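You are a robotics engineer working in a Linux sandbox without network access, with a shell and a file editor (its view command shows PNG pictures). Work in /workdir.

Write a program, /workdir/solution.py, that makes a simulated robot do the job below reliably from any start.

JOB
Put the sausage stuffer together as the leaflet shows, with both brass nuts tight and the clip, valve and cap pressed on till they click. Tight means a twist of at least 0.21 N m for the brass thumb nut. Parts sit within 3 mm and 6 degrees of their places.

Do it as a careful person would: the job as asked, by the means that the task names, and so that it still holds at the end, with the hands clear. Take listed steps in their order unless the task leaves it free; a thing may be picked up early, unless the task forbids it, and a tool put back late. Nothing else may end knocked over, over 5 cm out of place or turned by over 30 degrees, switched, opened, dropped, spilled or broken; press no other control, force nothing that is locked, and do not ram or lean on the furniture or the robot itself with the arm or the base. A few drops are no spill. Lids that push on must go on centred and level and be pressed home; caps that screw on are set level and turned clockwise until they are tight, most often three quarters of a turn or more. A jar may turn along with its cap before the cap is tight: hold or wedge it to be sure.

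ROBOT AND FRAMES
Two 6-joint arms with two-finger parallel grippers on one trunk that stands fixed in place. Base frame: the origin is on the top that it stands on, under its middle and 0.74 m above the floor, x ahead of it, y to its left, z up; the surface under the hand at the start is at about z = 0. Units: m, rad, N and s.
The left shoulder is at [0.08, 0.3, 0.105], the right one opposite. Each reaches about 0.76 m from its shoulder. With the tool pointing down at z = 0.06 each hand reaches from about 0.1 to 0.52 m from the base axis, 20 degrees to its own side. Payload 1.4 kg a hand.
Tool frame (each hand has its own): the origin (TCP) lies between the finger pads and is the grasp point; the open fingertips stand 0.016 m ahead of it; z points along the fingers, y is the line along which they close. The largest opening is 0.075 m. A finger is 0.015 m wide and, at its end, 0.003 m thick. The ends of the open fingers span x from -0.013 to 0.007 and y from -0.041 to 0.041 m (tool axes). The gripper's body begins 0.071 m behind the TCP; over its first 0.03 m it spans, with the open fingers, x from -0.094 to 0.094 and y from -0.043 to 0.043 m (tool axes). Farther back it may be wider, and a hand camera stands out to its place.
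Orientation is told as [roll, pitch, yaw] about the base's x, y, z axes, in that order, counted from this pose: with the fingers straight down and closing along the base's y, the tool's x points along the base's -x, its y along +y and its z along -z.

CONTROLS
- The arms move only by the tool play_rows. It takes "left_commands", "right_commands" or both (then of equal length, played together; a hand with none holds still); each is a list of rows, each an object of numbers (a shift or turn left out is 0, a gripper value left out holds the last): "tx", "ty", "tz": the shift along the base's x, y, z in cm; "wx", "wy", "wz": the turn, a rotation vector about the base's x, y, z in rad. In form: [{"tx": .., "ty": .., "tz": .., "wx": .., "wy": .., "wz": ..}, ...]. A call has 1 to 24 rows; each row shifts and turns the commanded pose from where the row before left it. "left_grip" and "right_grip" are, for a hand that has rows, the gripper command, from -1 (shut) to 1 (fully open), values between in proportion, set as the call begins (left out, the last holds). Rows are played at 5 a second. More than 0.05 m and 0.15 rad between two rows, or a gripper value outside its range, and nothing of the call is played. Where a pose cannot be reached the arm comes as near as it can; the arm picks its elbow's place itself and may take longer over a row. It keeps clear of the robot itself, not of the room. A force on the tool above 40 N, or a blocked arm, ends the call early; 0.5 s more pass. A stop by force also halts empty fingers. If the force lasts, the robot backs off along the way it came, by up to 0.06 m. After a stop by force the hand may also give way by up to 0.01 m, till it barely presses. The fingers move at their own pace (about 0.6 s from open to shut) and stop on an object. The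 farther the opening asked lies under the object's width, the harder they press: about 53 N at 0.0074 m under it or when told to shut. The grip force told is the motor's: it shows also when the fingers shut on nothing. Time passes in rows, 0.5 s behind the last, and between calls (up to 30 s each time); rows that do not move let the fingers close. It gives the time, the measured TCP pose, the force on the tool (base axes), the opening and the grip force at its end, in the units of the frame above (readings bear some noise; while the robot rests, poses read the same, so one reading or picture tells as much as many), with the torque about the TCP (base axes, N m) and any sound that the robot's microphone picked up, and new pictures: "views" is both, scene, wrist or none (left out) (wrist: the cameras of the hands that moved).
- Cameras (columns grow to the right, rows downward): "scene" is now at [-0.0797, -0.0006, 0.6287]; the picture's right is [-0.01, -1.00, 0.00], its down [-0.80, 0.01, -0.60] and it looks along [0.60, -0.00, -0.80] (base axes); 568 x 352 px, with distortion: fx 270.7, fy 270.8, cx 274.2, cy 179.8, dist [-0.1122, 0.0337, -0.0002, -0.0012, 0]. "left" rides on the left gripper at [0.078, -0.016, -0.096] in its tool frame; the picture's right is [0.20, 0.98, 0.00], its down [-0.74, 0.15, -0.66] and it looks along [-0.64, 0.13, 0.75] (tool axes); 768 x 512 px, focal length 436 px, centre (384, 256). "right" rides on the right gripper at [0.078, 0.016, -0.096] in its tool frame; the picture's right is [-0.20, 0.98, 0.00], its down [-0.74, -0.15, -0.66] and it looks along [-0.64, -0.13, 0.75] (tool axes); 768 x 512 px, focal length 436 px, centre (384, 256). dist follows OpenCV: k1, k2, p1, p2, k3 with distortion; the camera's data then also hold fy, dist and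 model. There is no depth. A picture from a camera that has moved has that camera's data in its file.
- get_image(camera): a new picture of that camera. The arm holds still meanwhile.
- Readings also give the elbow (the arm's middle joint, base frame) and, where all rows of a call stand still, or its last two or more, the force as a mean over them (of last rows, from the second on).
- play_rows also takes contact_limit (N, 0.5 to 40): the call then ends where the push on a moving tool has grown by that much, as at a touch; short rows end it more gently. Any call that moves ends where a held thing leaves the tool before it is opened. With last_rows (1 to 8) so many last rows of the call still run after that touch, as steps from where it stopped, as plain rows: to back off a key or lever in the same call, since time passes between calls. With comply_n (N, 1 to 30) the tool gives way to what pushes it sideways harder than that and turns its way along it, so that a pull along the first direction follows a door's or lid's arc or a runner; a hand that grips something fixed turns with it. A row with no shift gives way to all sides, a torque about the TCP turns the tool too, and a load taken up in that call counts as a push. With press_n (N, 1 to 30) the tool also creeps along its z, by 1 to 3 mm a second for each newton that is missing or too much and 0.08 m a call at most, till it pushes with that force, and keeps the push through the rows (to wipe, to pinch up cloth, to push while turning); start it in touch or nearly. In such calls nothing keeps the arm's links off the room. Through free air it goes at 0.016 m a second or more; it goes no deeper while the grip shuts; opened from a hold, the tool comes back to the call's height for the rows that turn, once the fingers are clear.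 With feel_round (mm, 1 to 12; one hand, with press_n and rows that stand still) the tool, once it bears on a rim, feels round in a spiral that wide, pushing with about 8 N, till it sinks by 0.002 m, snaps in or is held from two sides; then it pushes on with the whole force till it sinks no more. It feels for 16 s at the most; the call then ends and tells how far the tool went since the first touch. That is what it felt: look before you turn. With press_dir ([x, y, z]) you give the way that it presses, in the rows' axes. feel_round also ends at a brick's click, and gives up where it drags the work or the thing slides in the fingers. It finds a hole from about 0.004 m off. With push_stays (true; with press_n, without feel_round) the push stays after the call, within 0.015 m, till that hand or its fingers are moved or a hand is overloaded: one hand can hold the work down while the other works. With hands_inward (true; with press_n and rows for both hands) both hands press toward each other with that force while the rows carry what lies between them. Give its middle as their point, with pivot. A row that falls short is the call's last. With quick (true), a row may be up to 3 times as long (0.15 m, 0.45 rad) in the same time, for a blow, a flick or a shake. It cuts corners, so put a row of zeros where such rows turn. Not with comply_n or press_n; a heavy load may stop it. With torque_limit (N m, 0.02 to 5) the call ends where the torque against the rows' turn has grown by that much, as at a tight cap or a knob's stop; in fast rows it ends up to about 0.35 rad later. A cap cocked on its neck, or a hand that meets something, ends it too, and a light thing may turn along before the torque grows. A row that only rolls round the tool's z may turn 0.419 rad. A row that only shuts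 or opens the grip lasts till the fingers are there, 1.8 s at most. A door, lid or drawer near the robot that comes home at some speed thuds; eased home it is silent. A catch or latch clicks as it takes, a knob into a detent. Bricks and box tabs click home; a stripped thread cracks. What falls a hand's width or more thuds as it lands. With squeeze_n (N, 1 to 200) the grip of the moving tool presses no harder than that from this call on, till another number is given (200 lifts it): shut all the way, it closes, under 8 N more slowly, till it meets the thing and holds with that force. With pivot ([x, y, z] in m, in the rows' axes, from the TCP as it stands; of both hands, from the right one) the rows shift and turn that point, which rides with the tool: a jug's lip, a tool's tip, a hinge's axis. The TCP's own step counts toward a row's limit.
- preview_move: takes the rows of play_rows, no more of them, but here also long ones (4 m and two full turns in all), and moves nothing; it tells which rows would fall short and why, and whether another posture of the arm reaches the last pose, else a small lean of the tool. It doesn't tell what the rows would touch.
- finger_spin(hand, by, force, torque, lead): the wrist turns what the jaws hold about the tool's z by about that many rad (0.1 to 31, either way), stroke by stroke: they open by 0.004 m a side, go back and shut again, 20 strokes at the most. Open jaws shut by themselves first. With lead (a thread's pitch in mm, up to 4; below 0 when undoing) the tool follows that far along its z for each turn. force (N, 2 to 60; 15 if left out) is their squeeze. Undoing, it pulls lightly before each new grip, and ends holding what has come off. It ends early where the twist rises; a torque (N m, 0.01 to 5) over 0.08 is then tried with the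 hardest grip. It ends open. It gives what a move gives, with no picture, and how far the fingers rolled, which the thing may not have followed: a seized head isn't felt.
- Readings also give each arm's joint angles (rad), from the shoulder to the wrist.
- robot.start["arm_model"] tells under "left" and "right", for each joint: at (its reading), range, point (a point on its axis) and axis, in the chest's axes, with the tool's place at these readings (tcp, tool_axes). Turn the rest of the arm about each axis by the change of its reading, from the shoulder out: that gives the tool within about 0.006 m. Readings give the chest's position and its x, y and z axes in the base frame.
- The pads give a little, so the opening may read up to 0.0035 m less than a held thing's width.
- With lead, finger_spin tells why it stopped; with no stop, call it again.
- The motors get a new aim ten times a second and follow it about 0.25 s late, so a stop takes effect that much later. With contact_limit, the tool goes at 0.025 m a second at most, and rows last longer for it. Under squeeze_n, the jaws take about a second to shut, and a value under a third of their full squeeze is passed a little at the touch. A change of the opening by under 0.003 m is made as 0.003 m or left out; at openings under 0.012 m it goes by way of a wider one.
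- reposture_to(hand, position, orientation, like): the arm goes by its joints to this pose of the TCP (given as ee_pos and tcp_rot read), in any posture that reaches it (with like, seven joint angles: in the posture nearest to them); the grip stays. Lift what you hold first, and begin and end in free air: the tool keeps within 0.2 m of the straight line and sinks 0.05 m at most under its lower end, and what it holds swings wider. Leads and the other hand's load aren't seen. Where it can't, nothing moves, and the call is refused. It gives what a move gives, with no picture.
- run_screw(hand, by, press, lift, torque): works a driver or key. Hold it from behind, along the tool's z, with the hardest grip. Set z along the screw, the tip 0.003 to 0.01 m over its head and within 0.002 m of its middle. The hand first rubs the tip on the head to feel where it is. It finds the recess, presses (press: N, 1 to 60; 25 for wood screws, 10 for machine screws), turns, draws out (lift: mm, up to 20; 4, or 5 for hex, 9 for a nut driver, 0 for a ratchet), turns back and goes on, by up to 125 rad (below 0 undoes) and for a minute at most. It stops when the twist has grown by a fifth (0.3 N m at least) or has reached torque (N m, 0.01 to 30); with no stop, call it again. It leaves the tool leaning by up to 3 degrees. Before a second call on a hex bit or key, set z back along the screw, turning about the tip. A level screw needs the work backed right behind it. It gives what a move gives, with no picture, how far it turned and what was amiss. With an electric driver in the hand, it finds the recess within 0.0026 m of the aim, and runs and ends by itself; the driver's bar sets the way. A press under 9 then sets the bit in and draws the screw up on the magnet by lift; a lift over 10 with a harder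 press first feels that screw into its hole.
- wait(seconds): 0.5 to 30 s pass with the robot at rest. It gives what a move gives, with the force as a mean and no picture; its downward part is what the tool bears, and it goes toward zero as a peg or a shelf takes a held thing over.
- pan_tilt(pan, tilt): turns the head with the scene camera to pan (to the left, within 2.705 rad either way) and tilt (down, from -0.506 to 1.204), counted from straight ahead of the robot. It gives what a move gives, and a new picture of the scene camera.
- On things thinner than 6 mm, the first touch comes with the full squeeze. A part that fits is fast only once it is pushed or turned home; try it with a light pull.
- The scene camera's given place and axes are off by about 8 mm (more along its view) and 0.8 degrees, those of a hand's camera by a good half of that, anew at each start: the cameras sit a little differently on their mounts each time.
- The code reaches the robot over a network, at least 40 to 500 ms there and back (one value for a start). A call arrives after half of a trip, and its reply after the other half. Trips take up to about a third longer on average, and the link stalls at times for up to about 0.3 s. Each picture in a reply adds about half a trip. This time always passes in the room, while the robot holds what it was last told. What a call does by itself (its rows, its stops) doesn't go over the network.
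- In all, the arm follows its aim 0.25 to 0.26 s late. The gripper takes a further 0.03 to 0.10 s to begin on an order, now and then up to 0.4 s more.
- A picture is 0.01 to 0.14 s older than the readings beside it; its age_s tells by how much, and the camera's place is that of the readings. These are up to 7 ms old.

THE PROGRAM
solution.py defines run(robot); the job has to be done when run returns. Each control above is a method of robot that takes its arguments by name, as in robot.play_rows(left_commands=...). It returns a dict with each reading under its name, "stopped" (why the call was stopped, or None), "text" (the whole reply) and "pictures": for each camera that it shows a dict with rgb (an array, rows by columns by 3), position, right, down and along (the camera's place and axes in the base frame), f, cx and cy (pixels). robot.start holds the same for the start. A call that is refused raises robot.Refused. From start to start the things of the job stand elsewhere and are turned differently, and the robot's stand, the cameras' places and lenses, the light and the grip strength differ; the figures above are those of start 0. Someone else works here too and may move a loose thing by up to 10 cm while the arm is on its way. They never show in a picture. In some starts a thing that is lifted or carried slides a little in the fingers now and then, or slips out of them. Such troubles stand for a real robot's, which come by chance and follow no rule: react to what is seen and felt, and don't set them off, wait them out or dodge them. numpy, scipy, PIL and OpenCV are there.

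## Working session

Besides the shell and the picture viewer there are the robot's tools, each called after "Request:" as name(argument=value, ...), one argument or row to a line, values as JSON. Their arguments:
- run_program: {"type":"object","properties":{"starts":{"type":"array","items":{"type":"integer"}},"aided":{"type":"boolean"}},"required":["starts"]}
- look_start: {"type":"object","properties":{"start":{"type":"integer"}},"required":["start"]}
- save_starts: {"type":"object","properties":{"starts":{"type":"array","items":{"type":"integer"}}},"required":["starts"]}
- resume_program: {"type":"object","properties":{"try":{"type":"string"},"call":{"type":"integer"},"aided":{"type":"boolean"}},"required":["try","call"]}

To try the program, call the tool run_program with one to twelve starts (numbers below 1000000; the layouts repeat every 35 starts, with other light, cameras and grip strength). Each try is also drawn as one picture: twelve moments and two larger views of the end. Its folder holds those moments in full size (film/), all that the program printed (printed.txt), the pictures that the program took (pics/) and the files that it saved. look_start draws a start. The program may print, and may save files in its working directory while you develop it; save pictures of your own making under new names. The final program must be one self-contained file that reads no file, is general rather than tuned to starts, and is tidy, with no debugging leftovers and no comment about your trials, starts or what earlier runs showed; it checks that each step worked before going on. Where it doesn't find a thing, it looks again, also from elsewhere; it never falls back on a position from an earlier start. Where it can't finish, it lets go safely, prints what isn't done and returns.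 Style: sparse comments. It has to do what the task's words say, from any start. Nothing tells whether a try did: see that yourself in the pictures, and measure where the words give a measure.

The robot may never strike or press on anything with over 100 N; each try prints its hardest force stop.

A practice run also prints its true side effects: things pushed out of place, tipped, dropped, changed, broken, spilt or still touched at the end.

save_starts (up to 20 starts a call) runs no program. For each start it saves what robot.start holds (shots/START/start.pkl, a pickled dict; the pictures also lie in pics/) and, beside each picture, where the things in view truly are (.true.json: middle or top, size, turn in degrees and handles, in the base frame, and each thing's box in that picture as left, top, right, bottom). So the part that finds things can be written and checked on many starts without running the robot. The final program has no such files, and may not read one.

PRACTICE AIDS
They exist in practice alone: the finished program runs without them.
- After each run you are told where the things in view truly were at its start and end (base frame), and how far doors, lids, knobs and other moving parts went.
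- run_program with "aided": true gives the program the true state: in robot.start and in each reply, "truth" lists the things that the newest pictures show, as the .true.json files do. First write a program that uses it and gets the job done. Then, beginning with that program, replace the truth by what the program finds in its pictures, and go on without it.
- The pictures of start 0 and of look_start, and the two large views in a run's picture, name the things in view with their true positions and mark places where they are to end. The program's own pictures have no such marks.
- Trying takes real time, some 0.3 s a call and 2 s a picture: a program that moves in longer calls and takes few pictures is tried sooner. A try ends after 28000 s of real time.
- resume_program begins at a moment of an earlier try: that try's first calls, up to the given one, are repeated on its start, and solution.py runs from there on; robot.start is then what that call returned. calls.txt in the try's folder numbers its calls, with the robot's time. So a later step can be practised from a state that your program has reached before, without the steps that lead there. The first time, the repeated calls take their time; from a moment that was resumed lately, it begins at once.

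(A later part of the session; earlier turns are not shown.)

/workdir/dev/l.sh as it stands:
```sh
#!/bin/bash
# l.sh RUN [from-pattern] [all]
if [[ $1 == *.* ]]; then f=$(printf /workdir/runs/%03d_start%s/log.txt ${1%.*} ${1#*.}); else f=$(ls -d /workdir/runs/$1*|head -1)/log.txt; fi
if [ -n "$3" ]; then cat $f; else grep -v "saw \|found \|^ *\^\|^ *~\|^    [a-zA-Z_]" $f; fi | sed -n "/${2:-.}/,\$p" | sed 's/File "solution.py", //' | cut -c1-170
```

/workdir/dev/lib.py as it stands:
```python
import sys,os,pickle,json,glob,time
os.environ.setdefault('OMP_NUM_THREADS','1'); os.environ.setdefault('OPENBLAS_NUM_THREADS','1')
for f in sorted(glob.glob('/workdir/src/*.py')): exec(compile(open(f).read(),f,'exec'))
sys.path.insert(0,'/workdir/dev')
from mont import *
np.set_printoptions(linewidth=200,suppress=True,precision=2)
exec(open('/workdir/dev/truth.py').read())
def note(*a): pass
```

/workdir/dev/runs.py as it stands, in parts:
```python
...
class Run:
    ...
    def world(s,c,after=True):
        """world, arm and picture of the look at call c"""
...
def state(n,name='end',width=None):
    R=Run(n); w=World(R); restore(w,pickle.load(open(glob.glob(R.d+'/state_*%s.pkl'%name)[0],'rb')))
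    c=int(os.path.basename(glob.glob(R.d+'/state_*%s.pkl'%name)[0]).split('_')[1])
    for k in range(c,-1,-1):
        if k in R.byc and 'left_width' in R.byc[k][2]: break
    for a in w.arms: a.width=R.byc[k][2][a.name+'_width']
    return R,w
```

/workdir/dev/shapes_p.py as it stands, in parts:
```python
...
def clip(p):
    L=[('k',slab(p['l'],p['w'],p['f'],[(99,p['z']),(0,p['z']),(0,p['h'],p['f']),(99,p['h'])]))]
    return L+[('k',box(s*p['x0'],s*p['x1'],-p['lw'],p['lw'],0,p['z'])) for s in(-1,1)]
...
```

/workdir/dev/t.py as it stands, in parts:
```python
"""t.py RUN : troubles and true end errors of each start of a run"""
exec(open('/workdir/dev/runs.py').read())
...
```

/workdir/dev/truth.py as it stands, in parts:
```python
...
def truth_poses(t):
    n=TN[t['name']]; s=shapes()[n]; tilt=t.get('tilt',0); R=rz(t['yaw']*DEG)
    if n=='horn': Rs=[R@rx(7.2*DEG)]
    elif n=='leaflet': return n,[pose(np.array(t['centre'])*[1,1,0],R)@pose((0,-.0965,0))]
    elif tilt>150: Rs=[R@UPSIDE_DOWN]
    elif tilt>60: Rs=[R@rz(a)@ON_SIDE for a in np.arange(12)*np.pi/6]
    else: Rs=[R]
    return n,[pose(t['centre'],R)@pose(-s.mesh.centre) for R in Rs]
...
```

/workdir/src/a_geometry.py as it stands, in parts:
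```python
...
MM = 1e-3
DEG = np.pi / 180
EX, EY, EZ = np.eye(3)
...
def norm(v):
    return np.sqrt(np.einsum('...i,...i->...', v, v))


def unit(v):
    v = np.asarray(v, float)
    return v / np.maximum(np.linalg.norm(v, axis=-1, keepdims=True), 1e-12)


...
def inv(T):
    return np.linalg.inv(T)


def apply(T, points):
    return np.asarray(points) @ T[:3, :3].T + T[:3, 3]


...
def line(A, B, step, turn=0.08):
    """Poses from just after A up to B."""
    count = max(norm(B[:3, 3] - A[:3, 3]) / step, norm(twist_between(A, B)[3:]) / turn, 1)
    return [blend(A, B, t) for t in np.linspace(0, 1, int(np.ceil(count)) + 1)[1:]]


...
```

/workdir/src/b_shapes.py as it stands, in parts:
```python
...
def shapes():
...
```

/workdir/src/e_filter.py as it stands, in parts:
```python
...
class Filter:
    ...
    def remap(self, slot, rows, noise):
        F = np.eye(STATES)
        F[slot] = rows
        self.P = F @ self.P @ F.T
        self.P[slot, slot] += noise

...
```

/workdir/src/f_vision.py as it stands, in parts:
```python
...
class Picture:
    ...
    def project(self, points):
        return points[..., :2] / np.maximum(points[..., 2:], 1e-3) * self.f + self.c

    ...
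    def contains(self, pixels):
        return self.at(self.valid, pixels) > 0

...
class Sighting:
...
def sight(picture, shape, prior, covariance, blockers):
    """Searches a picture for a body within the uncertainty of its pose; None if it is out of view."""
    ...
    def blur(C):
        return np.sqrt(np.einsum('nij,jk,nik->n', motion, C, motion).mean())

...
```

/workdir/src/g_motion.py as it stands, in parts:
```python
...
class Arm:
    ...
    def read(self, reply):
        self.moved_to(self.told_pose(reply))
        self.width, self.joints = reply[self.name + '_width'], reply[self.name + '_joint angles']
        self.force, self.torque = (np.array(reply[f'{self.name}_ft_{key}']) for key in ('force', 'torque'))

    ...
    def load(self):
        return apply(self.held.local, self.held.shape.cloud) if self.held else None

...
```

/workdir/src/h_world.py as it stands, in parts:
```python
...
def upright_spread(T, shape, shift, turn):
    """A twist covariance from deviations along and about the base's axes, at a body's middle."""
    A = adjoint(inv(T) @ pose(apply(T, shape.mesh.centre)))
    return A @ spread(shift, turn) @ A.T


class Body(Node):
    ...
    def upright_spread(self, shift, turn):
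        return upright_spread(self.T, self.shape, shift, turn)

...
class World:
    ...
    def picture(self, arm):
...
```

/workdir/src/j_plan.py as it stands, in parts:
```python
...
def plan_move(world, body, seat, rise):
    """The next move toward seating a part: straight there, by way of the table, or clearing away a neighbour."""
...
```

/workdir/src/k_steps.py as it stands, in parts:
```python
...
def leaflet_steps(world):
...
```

```bash
cd /workdir; dev/l.sh 36.12 "= rod" all | grep -v "reply\|cand" | head -40; cat dev/o.py; python3 - <<'E'
import pickle
L=pickle.load(open('/workdir/runs/036_start12/log.pkl','rb'))
for c,name,kw,r in L[:45]:
    t=[x for x in (r.get('truth') or []) if 'toothed' in x['name']]
    print(c,name,kw.get('camera',''),r.get('right_ee_pos'),r.get('right_width'),[(x['centre'],x.get('tilt')) for x in t])
E
```

```text
#1247 2372s ===== rod
#1248 2372s move rod right False 
#1254 2382s       saw rod sup 0.58 col 0.44 len 349 sur 0.1  [-0.0 0.1 0.0 | -0.0 -0.0 0.0]
#1254 2382s pick rod [-0.1 -0.1 0.1 | -0.0 0.0 0.0] opening 32.00
#1257 2386s       saw rod sup 0.43 col 0.46 len 474 sur 0.8  [0.3 0.2 -0.0 | -0.0 0.0 0.0]
#1257 2386s pick rod [0.1 -0.4 -0.1 | -0.0 0.0 0.0] opening 32.00
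#1259 2391s at grasp [ 0.79 -0.48  0.16]
#1260 2392s width 11.00 12
#1262 2395s       saw rod sup 0.42 col 0.60 len 439 sur 3.0  [0.5 -2.0 -0.6 | -0.9 -0.1 -0.0]
#1269 2408s       saw rod sup 0.48 col 0.85 len 447 sur 6.5  [3.4 -0.2 -0.1 | -0.2 -1.5 -0.0]
#1275 2417s       saw rod sup 0.49 col 0.83 len 443 sur 5.6  [1.5 -0.3 -0.0 | -0.1 -0.7 -0.0]
#1276 2417s       saw yoke sup 0.67 col 0.84 len 929 sur 2.2  [0.0 -0.0 0.0 | 0.0 -0.0 -0.0]
#1276 2417s       saw rod sup 0.31 col 0.79 len 367 sur 2.7  [8.5 -3.3 0.5 | -1.3 -3.6 -0.0]
#1276 2417s look rod [13.3 -17.1 99.8 | -4.8 -4.1 -0.0]
#1279 2423s       saw rod sup 0.38 col 0.78 len 449 sur 3.0  [0.2 0.3 0.0 | 0.1 -0.1 -0.0]
#1280 2423s       saw yoke sup 0.67 col 0.83 len 923 sur 2.4  [0.0 0.0 -0.0 | 0.0 -0.0 -0.0]
#1280 2423s       MISSED rod sup 0.17 col 0.79 len 370 sur 1.7  
#1280 2423s look rod [0.3 0.6 94.5 | -0.1 -0.1 -0.0]
#1282 2427s       saw rod sup 0.40 col 0.74 len 452 sur 4.1  [0.2 0.2 -0.1 | 0.1 -0.1 -0.0]
#1283 2427s       saw yoke sup 0.68 col 0.83 len 916 sur 1.0  [0.0 0.0 -0.0 | -0.0 -0.0 -0.0]
#1283 2427s       MISSED rod sup 0.18 col 0.79 len 372 sur 1.1  
#1283 2427s look rod [-2.0 1.8 94.5 | 0.5 0.2 0.0]
#1285 2432s       saw rod sup 0.41 col 0.77 len 459 sur 4.0  [0.5 0.3 -0.0 | 0.1 -0.2 -0.0]
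#1286 2432s       saw yoke sup 0.66 col 0.85 len 898 sur 2.8  [0.0 -0.1 -0.0 | -0.0 -0.0 -0.1]
#1286 2432s       MISSED rod sup 0.16 col 0.80 len 341 sur 5.1  
#1286 2432s look rod [-1.4 2.8 86.4 | 0.4 0.4 0.0]
#1286 2432s probe False in by 3.12
#1289 2443s       saw yoke sup 0.67 col 0.40 len 1078 sur 10.5  [0.1 0.1 -0.0 | -0.1 0.0 0.3]
#1289 2443s       saw rod sup 0.31 col 0.90 len 234 sur 4.4  [0.1 -0.0 0.1 | -0.8 0.3 0.0]
#1290 2443s       saw yoke sup 0.63 col 0.80 len 905 sur 1.8  [0.0 -0.0 -0.0 | 0.0 -0.0 -0.1]
#1290 2443s       saw rod sup 0.28 col 0.17 len 84 sur 2.4  [1.7 -0.6 0.1 | 0.2 0.3 -0.0]
#1290 2443s look rod [-10.1 3.9 8.2 | 1.3 3.5 -0.0]
#1290 2443s slid False
#1292 2447s       saw yoke sup 0.69 col 0.40 len 1123 sur 3.1  [-0.0 0.0 -0.0 | -0.0 -0.0 0.1]
#1292 2447s       saw rod sup 0.33 col 0.83 len 222 sur 0.6  [0.2 0.1 0.2 | -0.0 -0.1 -0.0]
#1293 2447s       saw yoke sup 0.65 col 0.80 len 901 sur 1.1  [0.1 -0.0 -0.0 | 0.0 -0.0 -0.1]
#1293 2447s       saw rod sup 0.30 col 0.17 len 73 sur 0.2  [0.4 -0.1 0.0 | 0.0 -0.0 -0.0]
#1293 2447s look rod [-5.6 2.4 6.0 | 0.8 1.3 0.0]
#1293 2447s slid False
#1295 2452s       saw yoke sup 0.60 col 0.42 len 1573 sur 2.5  [-0.1 -0.1 -0.0 | -0.0 -0.0 0.1]
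exec(open('/workdir/dev/runs.py').read())
R=Run(sys.argv[1]); ims=[]; lab=[]
for a in sys.argv[2:]:
    c,*k=a.split(':'); k=k[0].split(',') if k else None; plain=c.endswith('p'); full=c.endswith('f'); c=int(c.rstrip('pf'))
    ims.append(R.overlay(c,k,(640,430),full=full,plain=plain)); lab.append(a)
mont(ims,min(3,len(ims)) if len(ims)!=4 else 2,labels=lab)
0 start  [0.3661, -0.0351, 0.1976] 0.0383 [([0.444, -0.099, 0.075], 0)]
1248 get_image scene None None [([0.444, -0.099, 0.075], 0)]
1249 preview_move  None None [([0.444, -0.099, 0.075], 0)]
1250 preview_move  None None [([0.444, -0.099, 0.075], 0)]
1251 play_rows  [0.4219, -0.139, 0.175] 0.0322 [([0.444, -0.099, 0.075], 0)]
1252 reposture_to  [0.4181, -0.1375, 0.173] 0.0322 [([0.444, -0.099, 0.075], 0)]
1253 play_rows  [0.432, -0.1651, 0.1741] 0.0322 [([0.444, -0.099, 0.075], 0)]
1254 get_image right None None [([0.444, -0.099, 0.075], 0)]
1255 play_rows  [0.4374, -0.1246, 0.1452] 0.0322 [([0.444, -0.099, 0.075], 0)]
1256 play_rows  [0.439, -0.1286, 0.1459] 0.0322 [([0.444, -0.099, 0.075], 0)]
1257 get_image right None None [([0.444, -0.099, 0.075], 0)]
1258 play_rows  [0.4413, -0.1154, 0.1356] 0.0322 [([0.444, -0.099, 0.075], 0)]
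1259 play_rows  [0.4424, -0.1062, 0.1277] 0.0322 [([0.444, -0.099, 0.075], 0)]
1260 play_rows  [0.4423, -0.106, 0.1261] 0.011 [([0.444, -0.099, 0.075], 0)]
1261 play_rows  [0.4449, -0.1076, 0.1689] 0.0107 [([0.445, -0.099, 0.093], 1)]
1262 get_image right None None [([0.445, -0.099, 0.093], 1)]
1263 preview_move  None None [([0.445, -0.099, 0.093], 1)]
1264 preview_move  None None [([0.445, -0.099, 0.093], 1)]
1265 play_rows  [0.3986, -0.0282, 0.2991] 0.0107 [([0.398, -0.03, 0.223], 8)]
1266 play_rows  [0.3568, 0.024, 0.3477] 0.0107 [([0.357, 0.03, 0.271], 3)]
1267 reposture_to  [0.3569, 0.023, 0.3461] 0.0107 [([0.357, 0.029, 0.27], 3)]
1268 play_rows  [0.3857, 0.0493, 0.3184] 0.0107 [([0.375, 0.047, 0.245], 15)]
1269 get_image right None None [([0.375, 0.047, 0.245], 15)]
1270 preview_move  None None [([0.375, 0.047, 0.245], 15)]
1271 play_rows  [0.3862, 0.0498, 0.3183] 0.0107 [([0.376, 0.048, 0.245], 15)]
1272 reposture_to  [0.3859, 0.05, 0.3182] 0.0107 [([0.376, 0.048, 0.245], 15)]
1273 play_rows  [0.386, 0.0501, 0.3181] 0.0107 [([0.376, 0.048, 0.245], 15)]
1274 preview_move  None None [([0.376, 0.048, 0.245], 15)]
1275 get_image right None None [([0.376, 0.048, 0.245], 15)]
1276 get_image left None None [([0.376, 0.048, 0.245], 16)]
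1277 play_rows  [0.3858, 0.0501, 0.307] 0.0107 [([0.375, 0.043, 0.234], 19)]
1278 play_rows  [0.3891, 0.0529, 0.3128] 0.0107 [([0.377, 0.046, 0.24], 20)]
1279 get_image right None None [([0.377, 0.046, 0.24], 20)]
1280 get_image left None None [([0.378, 0.047, 0.24], 20)]
1281 play_rows  [0.388, 0.0546, 0.313] 0.0107 [([0.378, 0.047, 0.241], 20)]
1282 get_image right None None [([0.378, 0.047, 0.241], 20)]
1283 get_image left None None [([0.377, 0.047, 0.241], 20)]
1284 play_rows  [0.3912, 0.0523, 0.3045] 0.0107 [([0.377, 0.045, 0.233], 22)]
1285 get_image right None None [([0.377, 0.045, 0.233], 22)]
1286 get_image left None None [([0.377, 0.045, 0.233], 22)]
1287 play_rows  [0.3903, 0.0557, 0.2382] 0.0107 [([0.357, 0.032, 0.185], 51)]
1288 play_rows  [0.3921, 0.0585, 0.2251] 0.0107 [([0.351, 0.03, 0.186], 66)]
1289 get_image right None None [([0.351, 0.03, 0.186], 66)]
1290 get_image left None None [([0.351, 0.03, 0.186], 66)]
1291 play_rows  [0.3922, 0.0583, 0.2217] 0.0107 [([0.35, 0.028, 0.187], 69)]
```

```bash
cd /workdir; python3 dev/o.py 36.12 1257f 1262f 1269f 1276:rod 1280:rod 1280p:rod
```

```text
(no output)
```

View /tmp/m.png

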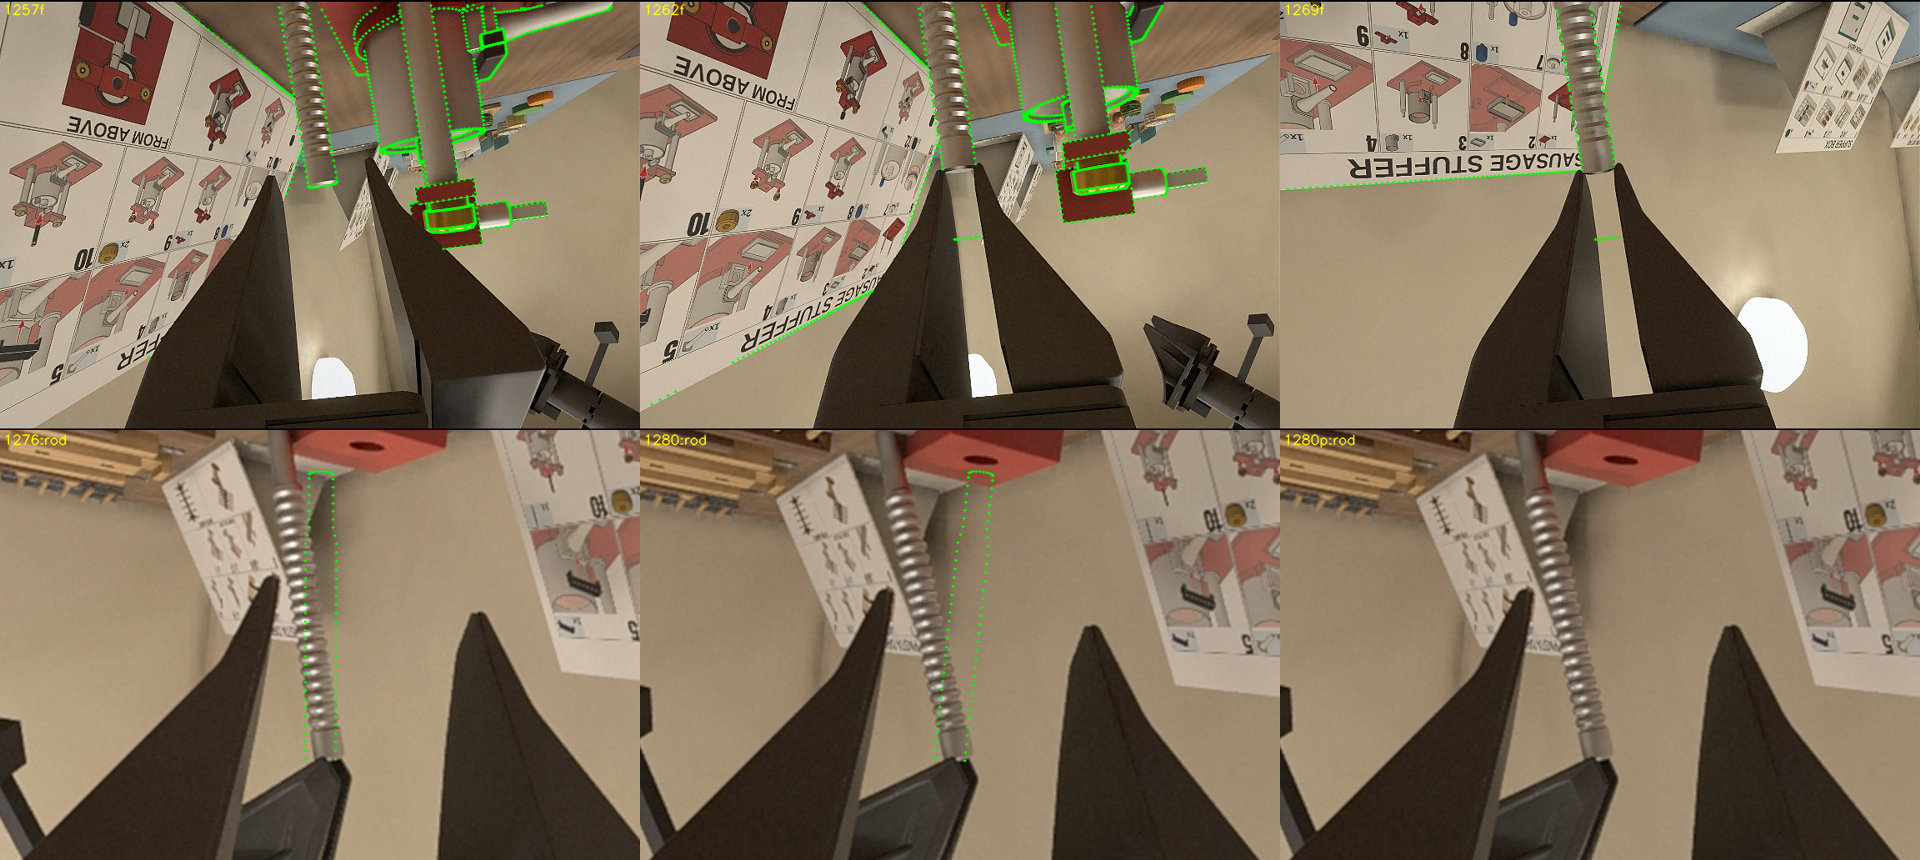

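```bash
cd /workdir; cat dev/truth.py; cat dev/mont.py | head -50; cat > /tmp/q.py <<'E'
exec(open('/workdir/dev/runs.py').read())
R=Run('36.12')
rows=[]
for c in (1254,1257,1262,1269):
    w,arm,pic=R.world(c); T=inv(arm.camera.T)@w['rod'].T
    z=np.arange(-20,150,0.125)*MM; 
    eye=inv(T)[:3,3]; side=unit(np.cross(EZ,eye)); toward=unit(eye*(1,1,0))
    u=np.arange(-10,10,0.125)*MM
    P=z[None,:,None]*EZ+u[:,None,None]*side+toward*0.005
    px=pic.project(apply(T,P)).astype(np.float32)
    im=cv2.remap(pic.rgb,px,None,cv2.INTER_CUBIC)[...,::-1].copy()
    for k in range(-20,150,10): cv2.line(im,(int((k+20)*8),0),(int((k+20)*8),8),(0,255,0)); cv2.putText(im,str(k),(int((k+20)*8),20),0,0.4,(0,255,0))
    rows.append(im)
    g=cv2.remap(pic.tones,px,None,cv2.INTER_LINEAR)[60:100,:,1].mean(0); ok=pic.contains(px[80])&(z>0.024)&(z<(0.112 if c<1260 else 0.09))
    per=np.arange(4,5.6,0.02); a=[abs(((g[ok]-g[ok].mean())*np.exp(2j*np.pi*z[ok]/MM/p)).mean()) for p in per]
    print(c,per[np.argmax(a)],max(a),ok.sum()/8)
cv2.imwrite('/tmp/m.png',np.vstack(rows))
E
python3 /tmp/q.py
```

```text
TN={'stuffer frame':'frame','parts board':'board','filled barrel':'barrel','drip pan':'pan','stuffing horn':'horn','horn clip':'clip','piston':'piston','air valve':'valve','gear yoke':'yoke','crank':'crank','rod cap':'cap','brass thumb nut':'nut','toothed rod':'rod','leaflet':'leaflet'}
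def truth_poses(t):
    n=TN[t['name']]; s=shapes()[n]; tilt=t.get('tilt',0); R=rz(t['yaw']*DEG)
    if n=='horn': Rs=[R@rx(7.2*DEG)]
    elif n=='leaflet': return n,[pose(np.array(t['centre'])*[1,1,0],R)@pose((0,-.0965,0))]
    elif tilt>150: Rs=[R@UPSIDE_DOWN]
    elif tilt>60: Rs=[R@rz(a)@ON_SIDE for a in np.arange(12)*np.pi/6]
    else: Rs=[R]
    return n,[pose(t['centre'],R)@pose(-s.mesh.centre) for R in Rs]
def show(pic,items,size=(400,300),gain=1.3,rot180=True,blockers=(),box=None):
    px=np.concatenate([Edges(pic,m,T,[b for b in list(items)+list(blockers) if b[0] is not m]).pixels for m,T in items]+[np.zeros((0,2))])
    if box is None and not len(px): box=(0,0,*pic.size)
    lo,hi=(px.min(0)-15,px.max(0)+15) if box is None else (np.array(box[:2]),np.array(box[2:]))
    c=(lo+hi)/2; w,h=size; s=min(w/(hi-lo)[0],h/(hi-lo)[1],5)
    im=crop(pic.rgb,c,w,h,s,rot=False,gain=gain).copy()
    for u in (px-c)*s+[w/2,h/2]: cv2.circle(im,tuple((u*16).astype(int)),12,(0,255,0),-1,cv2.LINE_AA,4)
    return im[::-1,::-1] if rot180 else im
def why(w,arm,T,opening,ignore=()):
    balls=np.r_[placed_balls(T,hand_balls(round(opening/MM))),link_balls(arm.side,inverse(arm.side,T))[2:]]
    d={'floor':(balls[:,2]-balls[:,3]).min()}
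    for b in w.bodies:
        if b.known and b not in ignore:
            g=b.shape.distance(apply(inv(b.T),balls[:,:3]))-balls[:,3]; d[b.kind+str(w.bodies.index(b))]=g.min()
    k=sorted(d,key=d.get)[:2]; return ' '.join('%s %.1f'%(n,d[n]/MM) for n in k)+' all %.1f'%(w.clearance(arm,T[None],opening,ignore=ignore)[0]/MM)
COL={RED:(190,50,40),STEEL:(170,170,175),MEAT:(200,110,100),WHITE:(240,240,240),BLUE:(50,90,220),BRASS:(200,160,40),BLACK:(60,60,60),WOOD:(210,170,110),PAPER:(230,230,230),HOLE:(20,20,20)}
def render(items,eye,at,size=(500,400),f=700):
    z=unit(np.subtract(at,eye)); x=unit(np.cross(z,EZ+1e-3*EX)); C=inv(pose(eye,np.c_[x,np.cross(z,x),z]))
    im=np.full((size[1],size[0],3),120,np.uint8); zb=np.full(size[::-1],9.)
    for m,T in items:
        M=C@T; q=apply(M,m.quads); n=m.normals@M[:3,:3].T
        for Q,N,c in zip(q,n,m.colours):
            if (Q[:,2]<.02).any() or N@Q[0]>=0: continue
            px=Q[:,:2]/Q[:,2:]*f+np.array(size)/2; lo=np.clip(np.floor(px.min(0)).astype(int),0,size); hi=np.clip(np.ceil(px.max(0)).astype(int)+1,0,size)
            if (hi<=lo).any(): continue
            mk=np.zeros((hi-lo)[::-1],np.uint8); cv2.fillConvexPoly(mk,((px-lo)*8).round().astype(np.int32),1,8,3)
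            yy,xx=np.nonzero(mk); yy+=lo[1]; xx+=lo[0]
            d=(N@Q[0])/np.minimum(N[0]*(xx-size[0]/2)/f+N[1]*(yy-size[1]/2)/f+N[2],-1e-6); k=d<zb[yy,xx]
            zb[yy[k],xx[k]]=d[k]; im[yy[k],xx[k]]=np.array(COL[c])*(.55+.45*abs(N@unit((.3,-.6,-.7))))
    return im
def scene(w): return [(b.shape.mesh,b.T) for b in w.bodies if b.known]
import cv2,numpy as np
def mont(ims,cols,path='/tmp/m.png',labels=None):
    h=max(i.shape[0] for i in ims); w=max(i.shape[1] for i in ims); rows=-(-len(ims)//cols)
    M=np.zeros((rows*h,cols*w,3),np.uint8)
    for k,i in enumerate(ims):
        i=np.ascontiguousarray(i).copy()
        if labels: cv2.putText(i,str(labels[k]),(3,14),0,.45,(255,255,0),1,cv2.LINE_AA)
        M[k//cols*h:k//cols*h+i.shape[0],k%cols*w:k%cols*w+i.shape[1]]=i
    cv2.imwrite(path,M[...,::-1])
def crop(im,c,w,h,s,rot=True,gain=1):
    M=np.array([[1/s,0,c[0]-w/2/s],[0,1/s,c[1]-h/2/s]])
    o=cv2.warpAffine(im,M,(w,h),flags=cv2.INTER_CUBIC|cv2.WARP_INVERSE_MAP)
    if gain!=1: o=(255*(o/255.)**(1/gain)).astype(np.uint8)
    return o[::-1,::-1] if rot else o
1254 4.839999999999982 0.10862811919221416 49.375
1257 4.859999999999982 0.08823565849449573 54.875
1262 4.799999999999983 0.0889245890319968 40.125
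1269 5.459999999999969 0.1705381899390471 39.125
```

View /tmp/m.png

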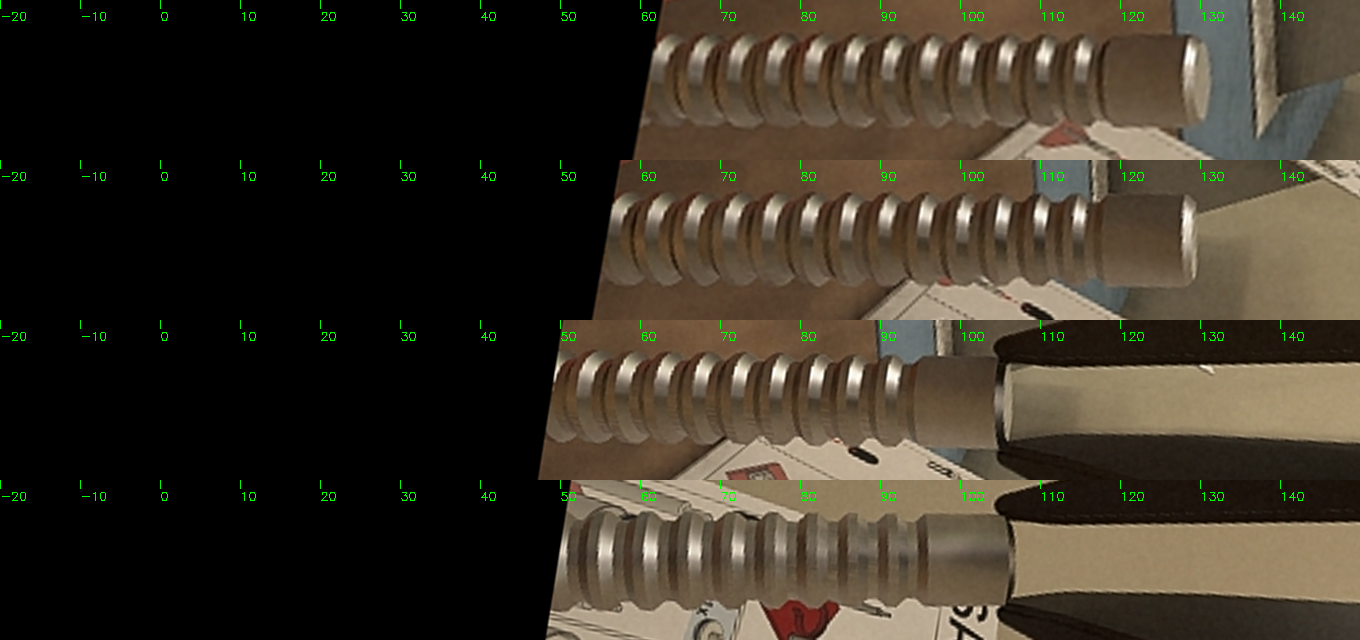

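```bash
cd /workdir; cat > /tmp/rib.py <<'E'
RIB=4.8*MM
def rib_marks(picture, points):
    pixels = picture.project(points).astype(np.float32)
    tone = cv2.remap(picture.tones[..., 1], pixels, None, cv2.INTER_LINEAR, borderMode=cv2.BORDER_REPLICATE)
    ripple = tone - cv2.blur(tone, (7, 1))
    before, after = np.roll(ripple, 3, 1), np.roll(ripple, -3, 1)
    alike, power = (cv2.blur(v, (7, 1)) for v in (before * after, (before ** 2 + after ** 2) / 2))
    return np.clip(4 * alike / (power + 0.025 ** 2) - 1.2, -1, 1) * picture.contains(pixels)
E
cat > /tmp/q.py <<'E'
exec(open('/workdir/dev/runs.py').read()); exec(open('/tmp/rib.py').read())
R=Run('36.12')
z=np.arange(-30*MM,160*MM,RIB/6)
def line_(m): return ''.join('#' if v>0.5 else '+' if v>0 else ' ' if v==0 else '.' for v in m[::2])
print(' '*9+''.join('|' if min(abs(v-22*MM),abs(v-117.5*MM),abs(v-.129))<0.8*MM else ' ' for v in z[::2]))
for c in sorted(R.looks)[:14]:
    w,arm,pic=R.world(c); T=inv(arm.camera.T)@w['rod'].T
    eye=inv(T)[:3,3]; side=unit(np.cross(EZ,eye)); toward=unit(eye*(1,1,0))
    P=z[None,:,None]*EZ+np.array([-2,0,2])[:,None,None]*MM*side+toward*0.005
    m=rib_marks(pic,apply(T,P)); print(c,arm.name[0],'  '+line_(m.mean(0)))
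for n in sorted(int(x) for x in os.listdir('shots')):
    s=pickle.load(open('shots/%d/start.pkl'%n,'rb'))
    for cam in ('left','right'):
        f=glob.glob('shots/%d/pics/*%s.true.json'%(n,cam))[0]; th=json.load(open(f)); th=th['things'] if isinstance(th,dict) else th
        t=[x for x in th if x['name']=='toothed rod']
        if not t: continue
        pic=Picture(s['pictures'][cam]); T=inv(pic.told)@truth_poses(t[0])[1][0]
        seen=sight(pic,shapes()['rod'],T,upright_spread(truth_poses(t[0])[1][0],shapes()['rod'],(9,9,5),(3,3,1)),[])
        if not seen or seen.support<0.4: continue
        T=seen.T
        eye=inv(T)[:3,3]; side=unit(np.cross(EZ,eye)); toward=unit(eye*(1,1,0))
        P=z[None,:,None]*EZ+np.array([-2,0,2])[:,None,None]*MM*side+toward*0.005
        m=rib_marks(pic,apply(T,P)); print('%4d'%n,cam[0],'  '+line_(m.mean(0)),'%.2f %.2f'%(seen.support,norm(eye)))
E
python3 /tmp/q.py
```

```text
                                          |                                                          |      |                   
1254 r                                                             .#################################+..........................
1257 r                                                          +#####################################..........................
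1262 r                                                     .###########################.........................................
1269 r                                                      .++#########################........................................
1275 r                                                      ..+.++++####################........................................
1276 l   ...................................................+..++#######################........................................
1279 r                                                       .#+#++++++##################.......................................
1280 l   ....................................................................+++##++###+..................................+.....
1282 r                                                       .+++++#####+################.......................................
1283 l   ....................................................................+..+######+........................................
1285 r                                                       .....+.++#++################.......................................
1286 l   .......................................................................+++####+........................................
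1289 r                                                       .........+########.................................................
1290 l                                        ..................................................................................
   0 r   ..................+##########+++                                                                                        0.41 0.31
   1 r   ......................++                                                                                                0.53 0.30
   3 r   ......................++++++++++....                                                                                    0.47 0.30
   4 r   ...........................+.++##########++++####################++++######+++#++++++++.....                            0.47 0.29
   9 r   ........................................++++++...+++###+++++++########++++++#####++++#######...................+....... 0.51 0.25
  14 r   ................................................................+++...++++++#################+......................... 0.43 0.26
  18 r   ........................++++++#+++++++++++####+++++#################++##########+++.....................                0.58 0.26
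  21 r   ............................+#####################++++++++#################+++#+##++###++.......#................#+     0.47 0.29
  27 r   .....................................++++++#+################################################....                       0.49 0.26
  31 r   .......................................+##+++#######++##################################++                              0.53 0.26
```

```bash
cd /workdir; cat > /tmp/q.py <<'E'
exec(open('/workdir/dev/runs.py').read())
for d in sorted(glob.glob('runs/03[25]*')):
    if not glob.glob(d+'/state_*_rod.pkl'): continue
    n=d[5:8]+'.'+d.split('start')[1]
    R,w=state(n,'rod'); st=leaflet_steps(w)[9]
    if not w['rod'].known: continue
    m=plan_move(w,st.body,st.seat,st.rise)
    if not m: print(n,None); continue
    L=inv(m.hold.tool); ray=unit(apply(L,[0,0,.11])-m.hold.arm.camera.local[:3,3])
    txt=open(d+'/log.txt').read(); txt=txt[txt.index('===== rod'):]; txt=txt[:txt.find('===== cap')]
    print(n,m.hold.arm.name,m.stopover is not None,'rod dir',-L[:3,2],'head at',apply(L,[0,0,.12])/MM,'view angle %.0f'%(np.arccos(abs(ray@L[:3,2]))/DEG),'saw',txt.count('saw rod'),'missed',txt.count('MISSED rod'),'loose',txt.count('LOOSE'),'troubles',txt.count('TROUBLE'), 'coax',txt.count('coaxed'))
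E
python3 /tmp/q.py; python3 dev/upsets.py 35.13 35.14 35.15 35.17 35.18 35.19 35.20 35.25 35.26 | cut -c1-170 | head -40
```

```text
032.12 right False rod dir [ 0.77 -0.    0.64] head at [-5. -0.  5.] view angle 85 saw 6 missed 0 loose 0 troubles 8 coax 0
032.14 right False rod dir [ 0.77 -0.    0.64] head at [-1.  0.  5.] view angle 84 saw 19 missed 5 loose 5 troubles 8 coax 2
032.24 left False rod dir [ 0.77 -0.    0.64] head at [-1.  0.  5.] view angle 86 saw 76 missed 1 loose 3 troubles 0 coax 9
032.31 left False rod dir [0.87 0.   0.5 ] head at [-1.  0.  5.] view angle 85 saw 22 missed 0 loose 0 troubles 0 coax 1
032.33 left False rod dir [0.77 0.   0.64] head at [ 3. -0. 12.] view angle 82 saw 16 missed 0 loose 0 troubles 0 coax 1
032.7 right False rod dir [ 0.77 -0.    0.64] head at [-5. -0.  5.] view angle 87 saw 14 missed 0 loose 0 troubles 0 coax 0
035.12 right False rod dir [0.77 0.   0.64] head at [-5. -0.  5.] view angle 85 saw 32 missed 10 loose 0 troubles 13 coax 2
035.13 left False rod dir [0.64 0.   0.77] head at [-1.  0.  5.] view angle 75 saw 16 missed 0 loose 0 troubles 0 coax 0
035.14 right False rod dir [0.77 0.   0.64] head at [-1. -0.  5.] view angle 84 saw 16 missed 0 loose 0 troubles 0 coax 0
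035.15 left False rod dir [ 0.77 -0.    0.64] head at [-1. -0.  5.] view angle 84 saw 16 missed 0 loose 0 troubles 0 coax 0
035.17 left False rod dir [0.77 0.   0.64] head at [ 3. -0. 12.] view angle 80 saw 25 missed 0 loose 0 troubles 0 coax 0
035.18 right False rod dir [0.87 0.   0.5 ] head at [-1. -0.  5.] view angle 87 saw 16 missed 0 loose 0 troubles 0 coax 0
035.19 right False rod dir [ 0.77 -0.    0.64] head at [-5.  0.  5.] view angle 86 saw 16 missed 0 loose 0 troubles 0 coax 0
035.20 right False rod dir [ 0.98 -0.    0.17] head at [-5.  0. 12.] view angle 66 saw 24 missed 0 loose 0 troubles 0 coax 1
035.25 left False rod dir [0.77 0.   0.64] head at [-1. -0.  5.] view angle 83 saw 16 missed 0 loose 0 troubles 0 coax 0
035.26 left False rod dir [ 0.64 -0.    0.77] head at [-1.  0.  5.] view angle 73 saw 16 missed 0 loose 0 troubles 0 coax 0Traceback (most recent call last):
  File "/workdir/dev/upsets.py", line 7, in <module>
    for c in sorted(R.looks):
                    ^^^^^^^
  File "<string>", line 26, in __getattr__
AttributeError: looks
```

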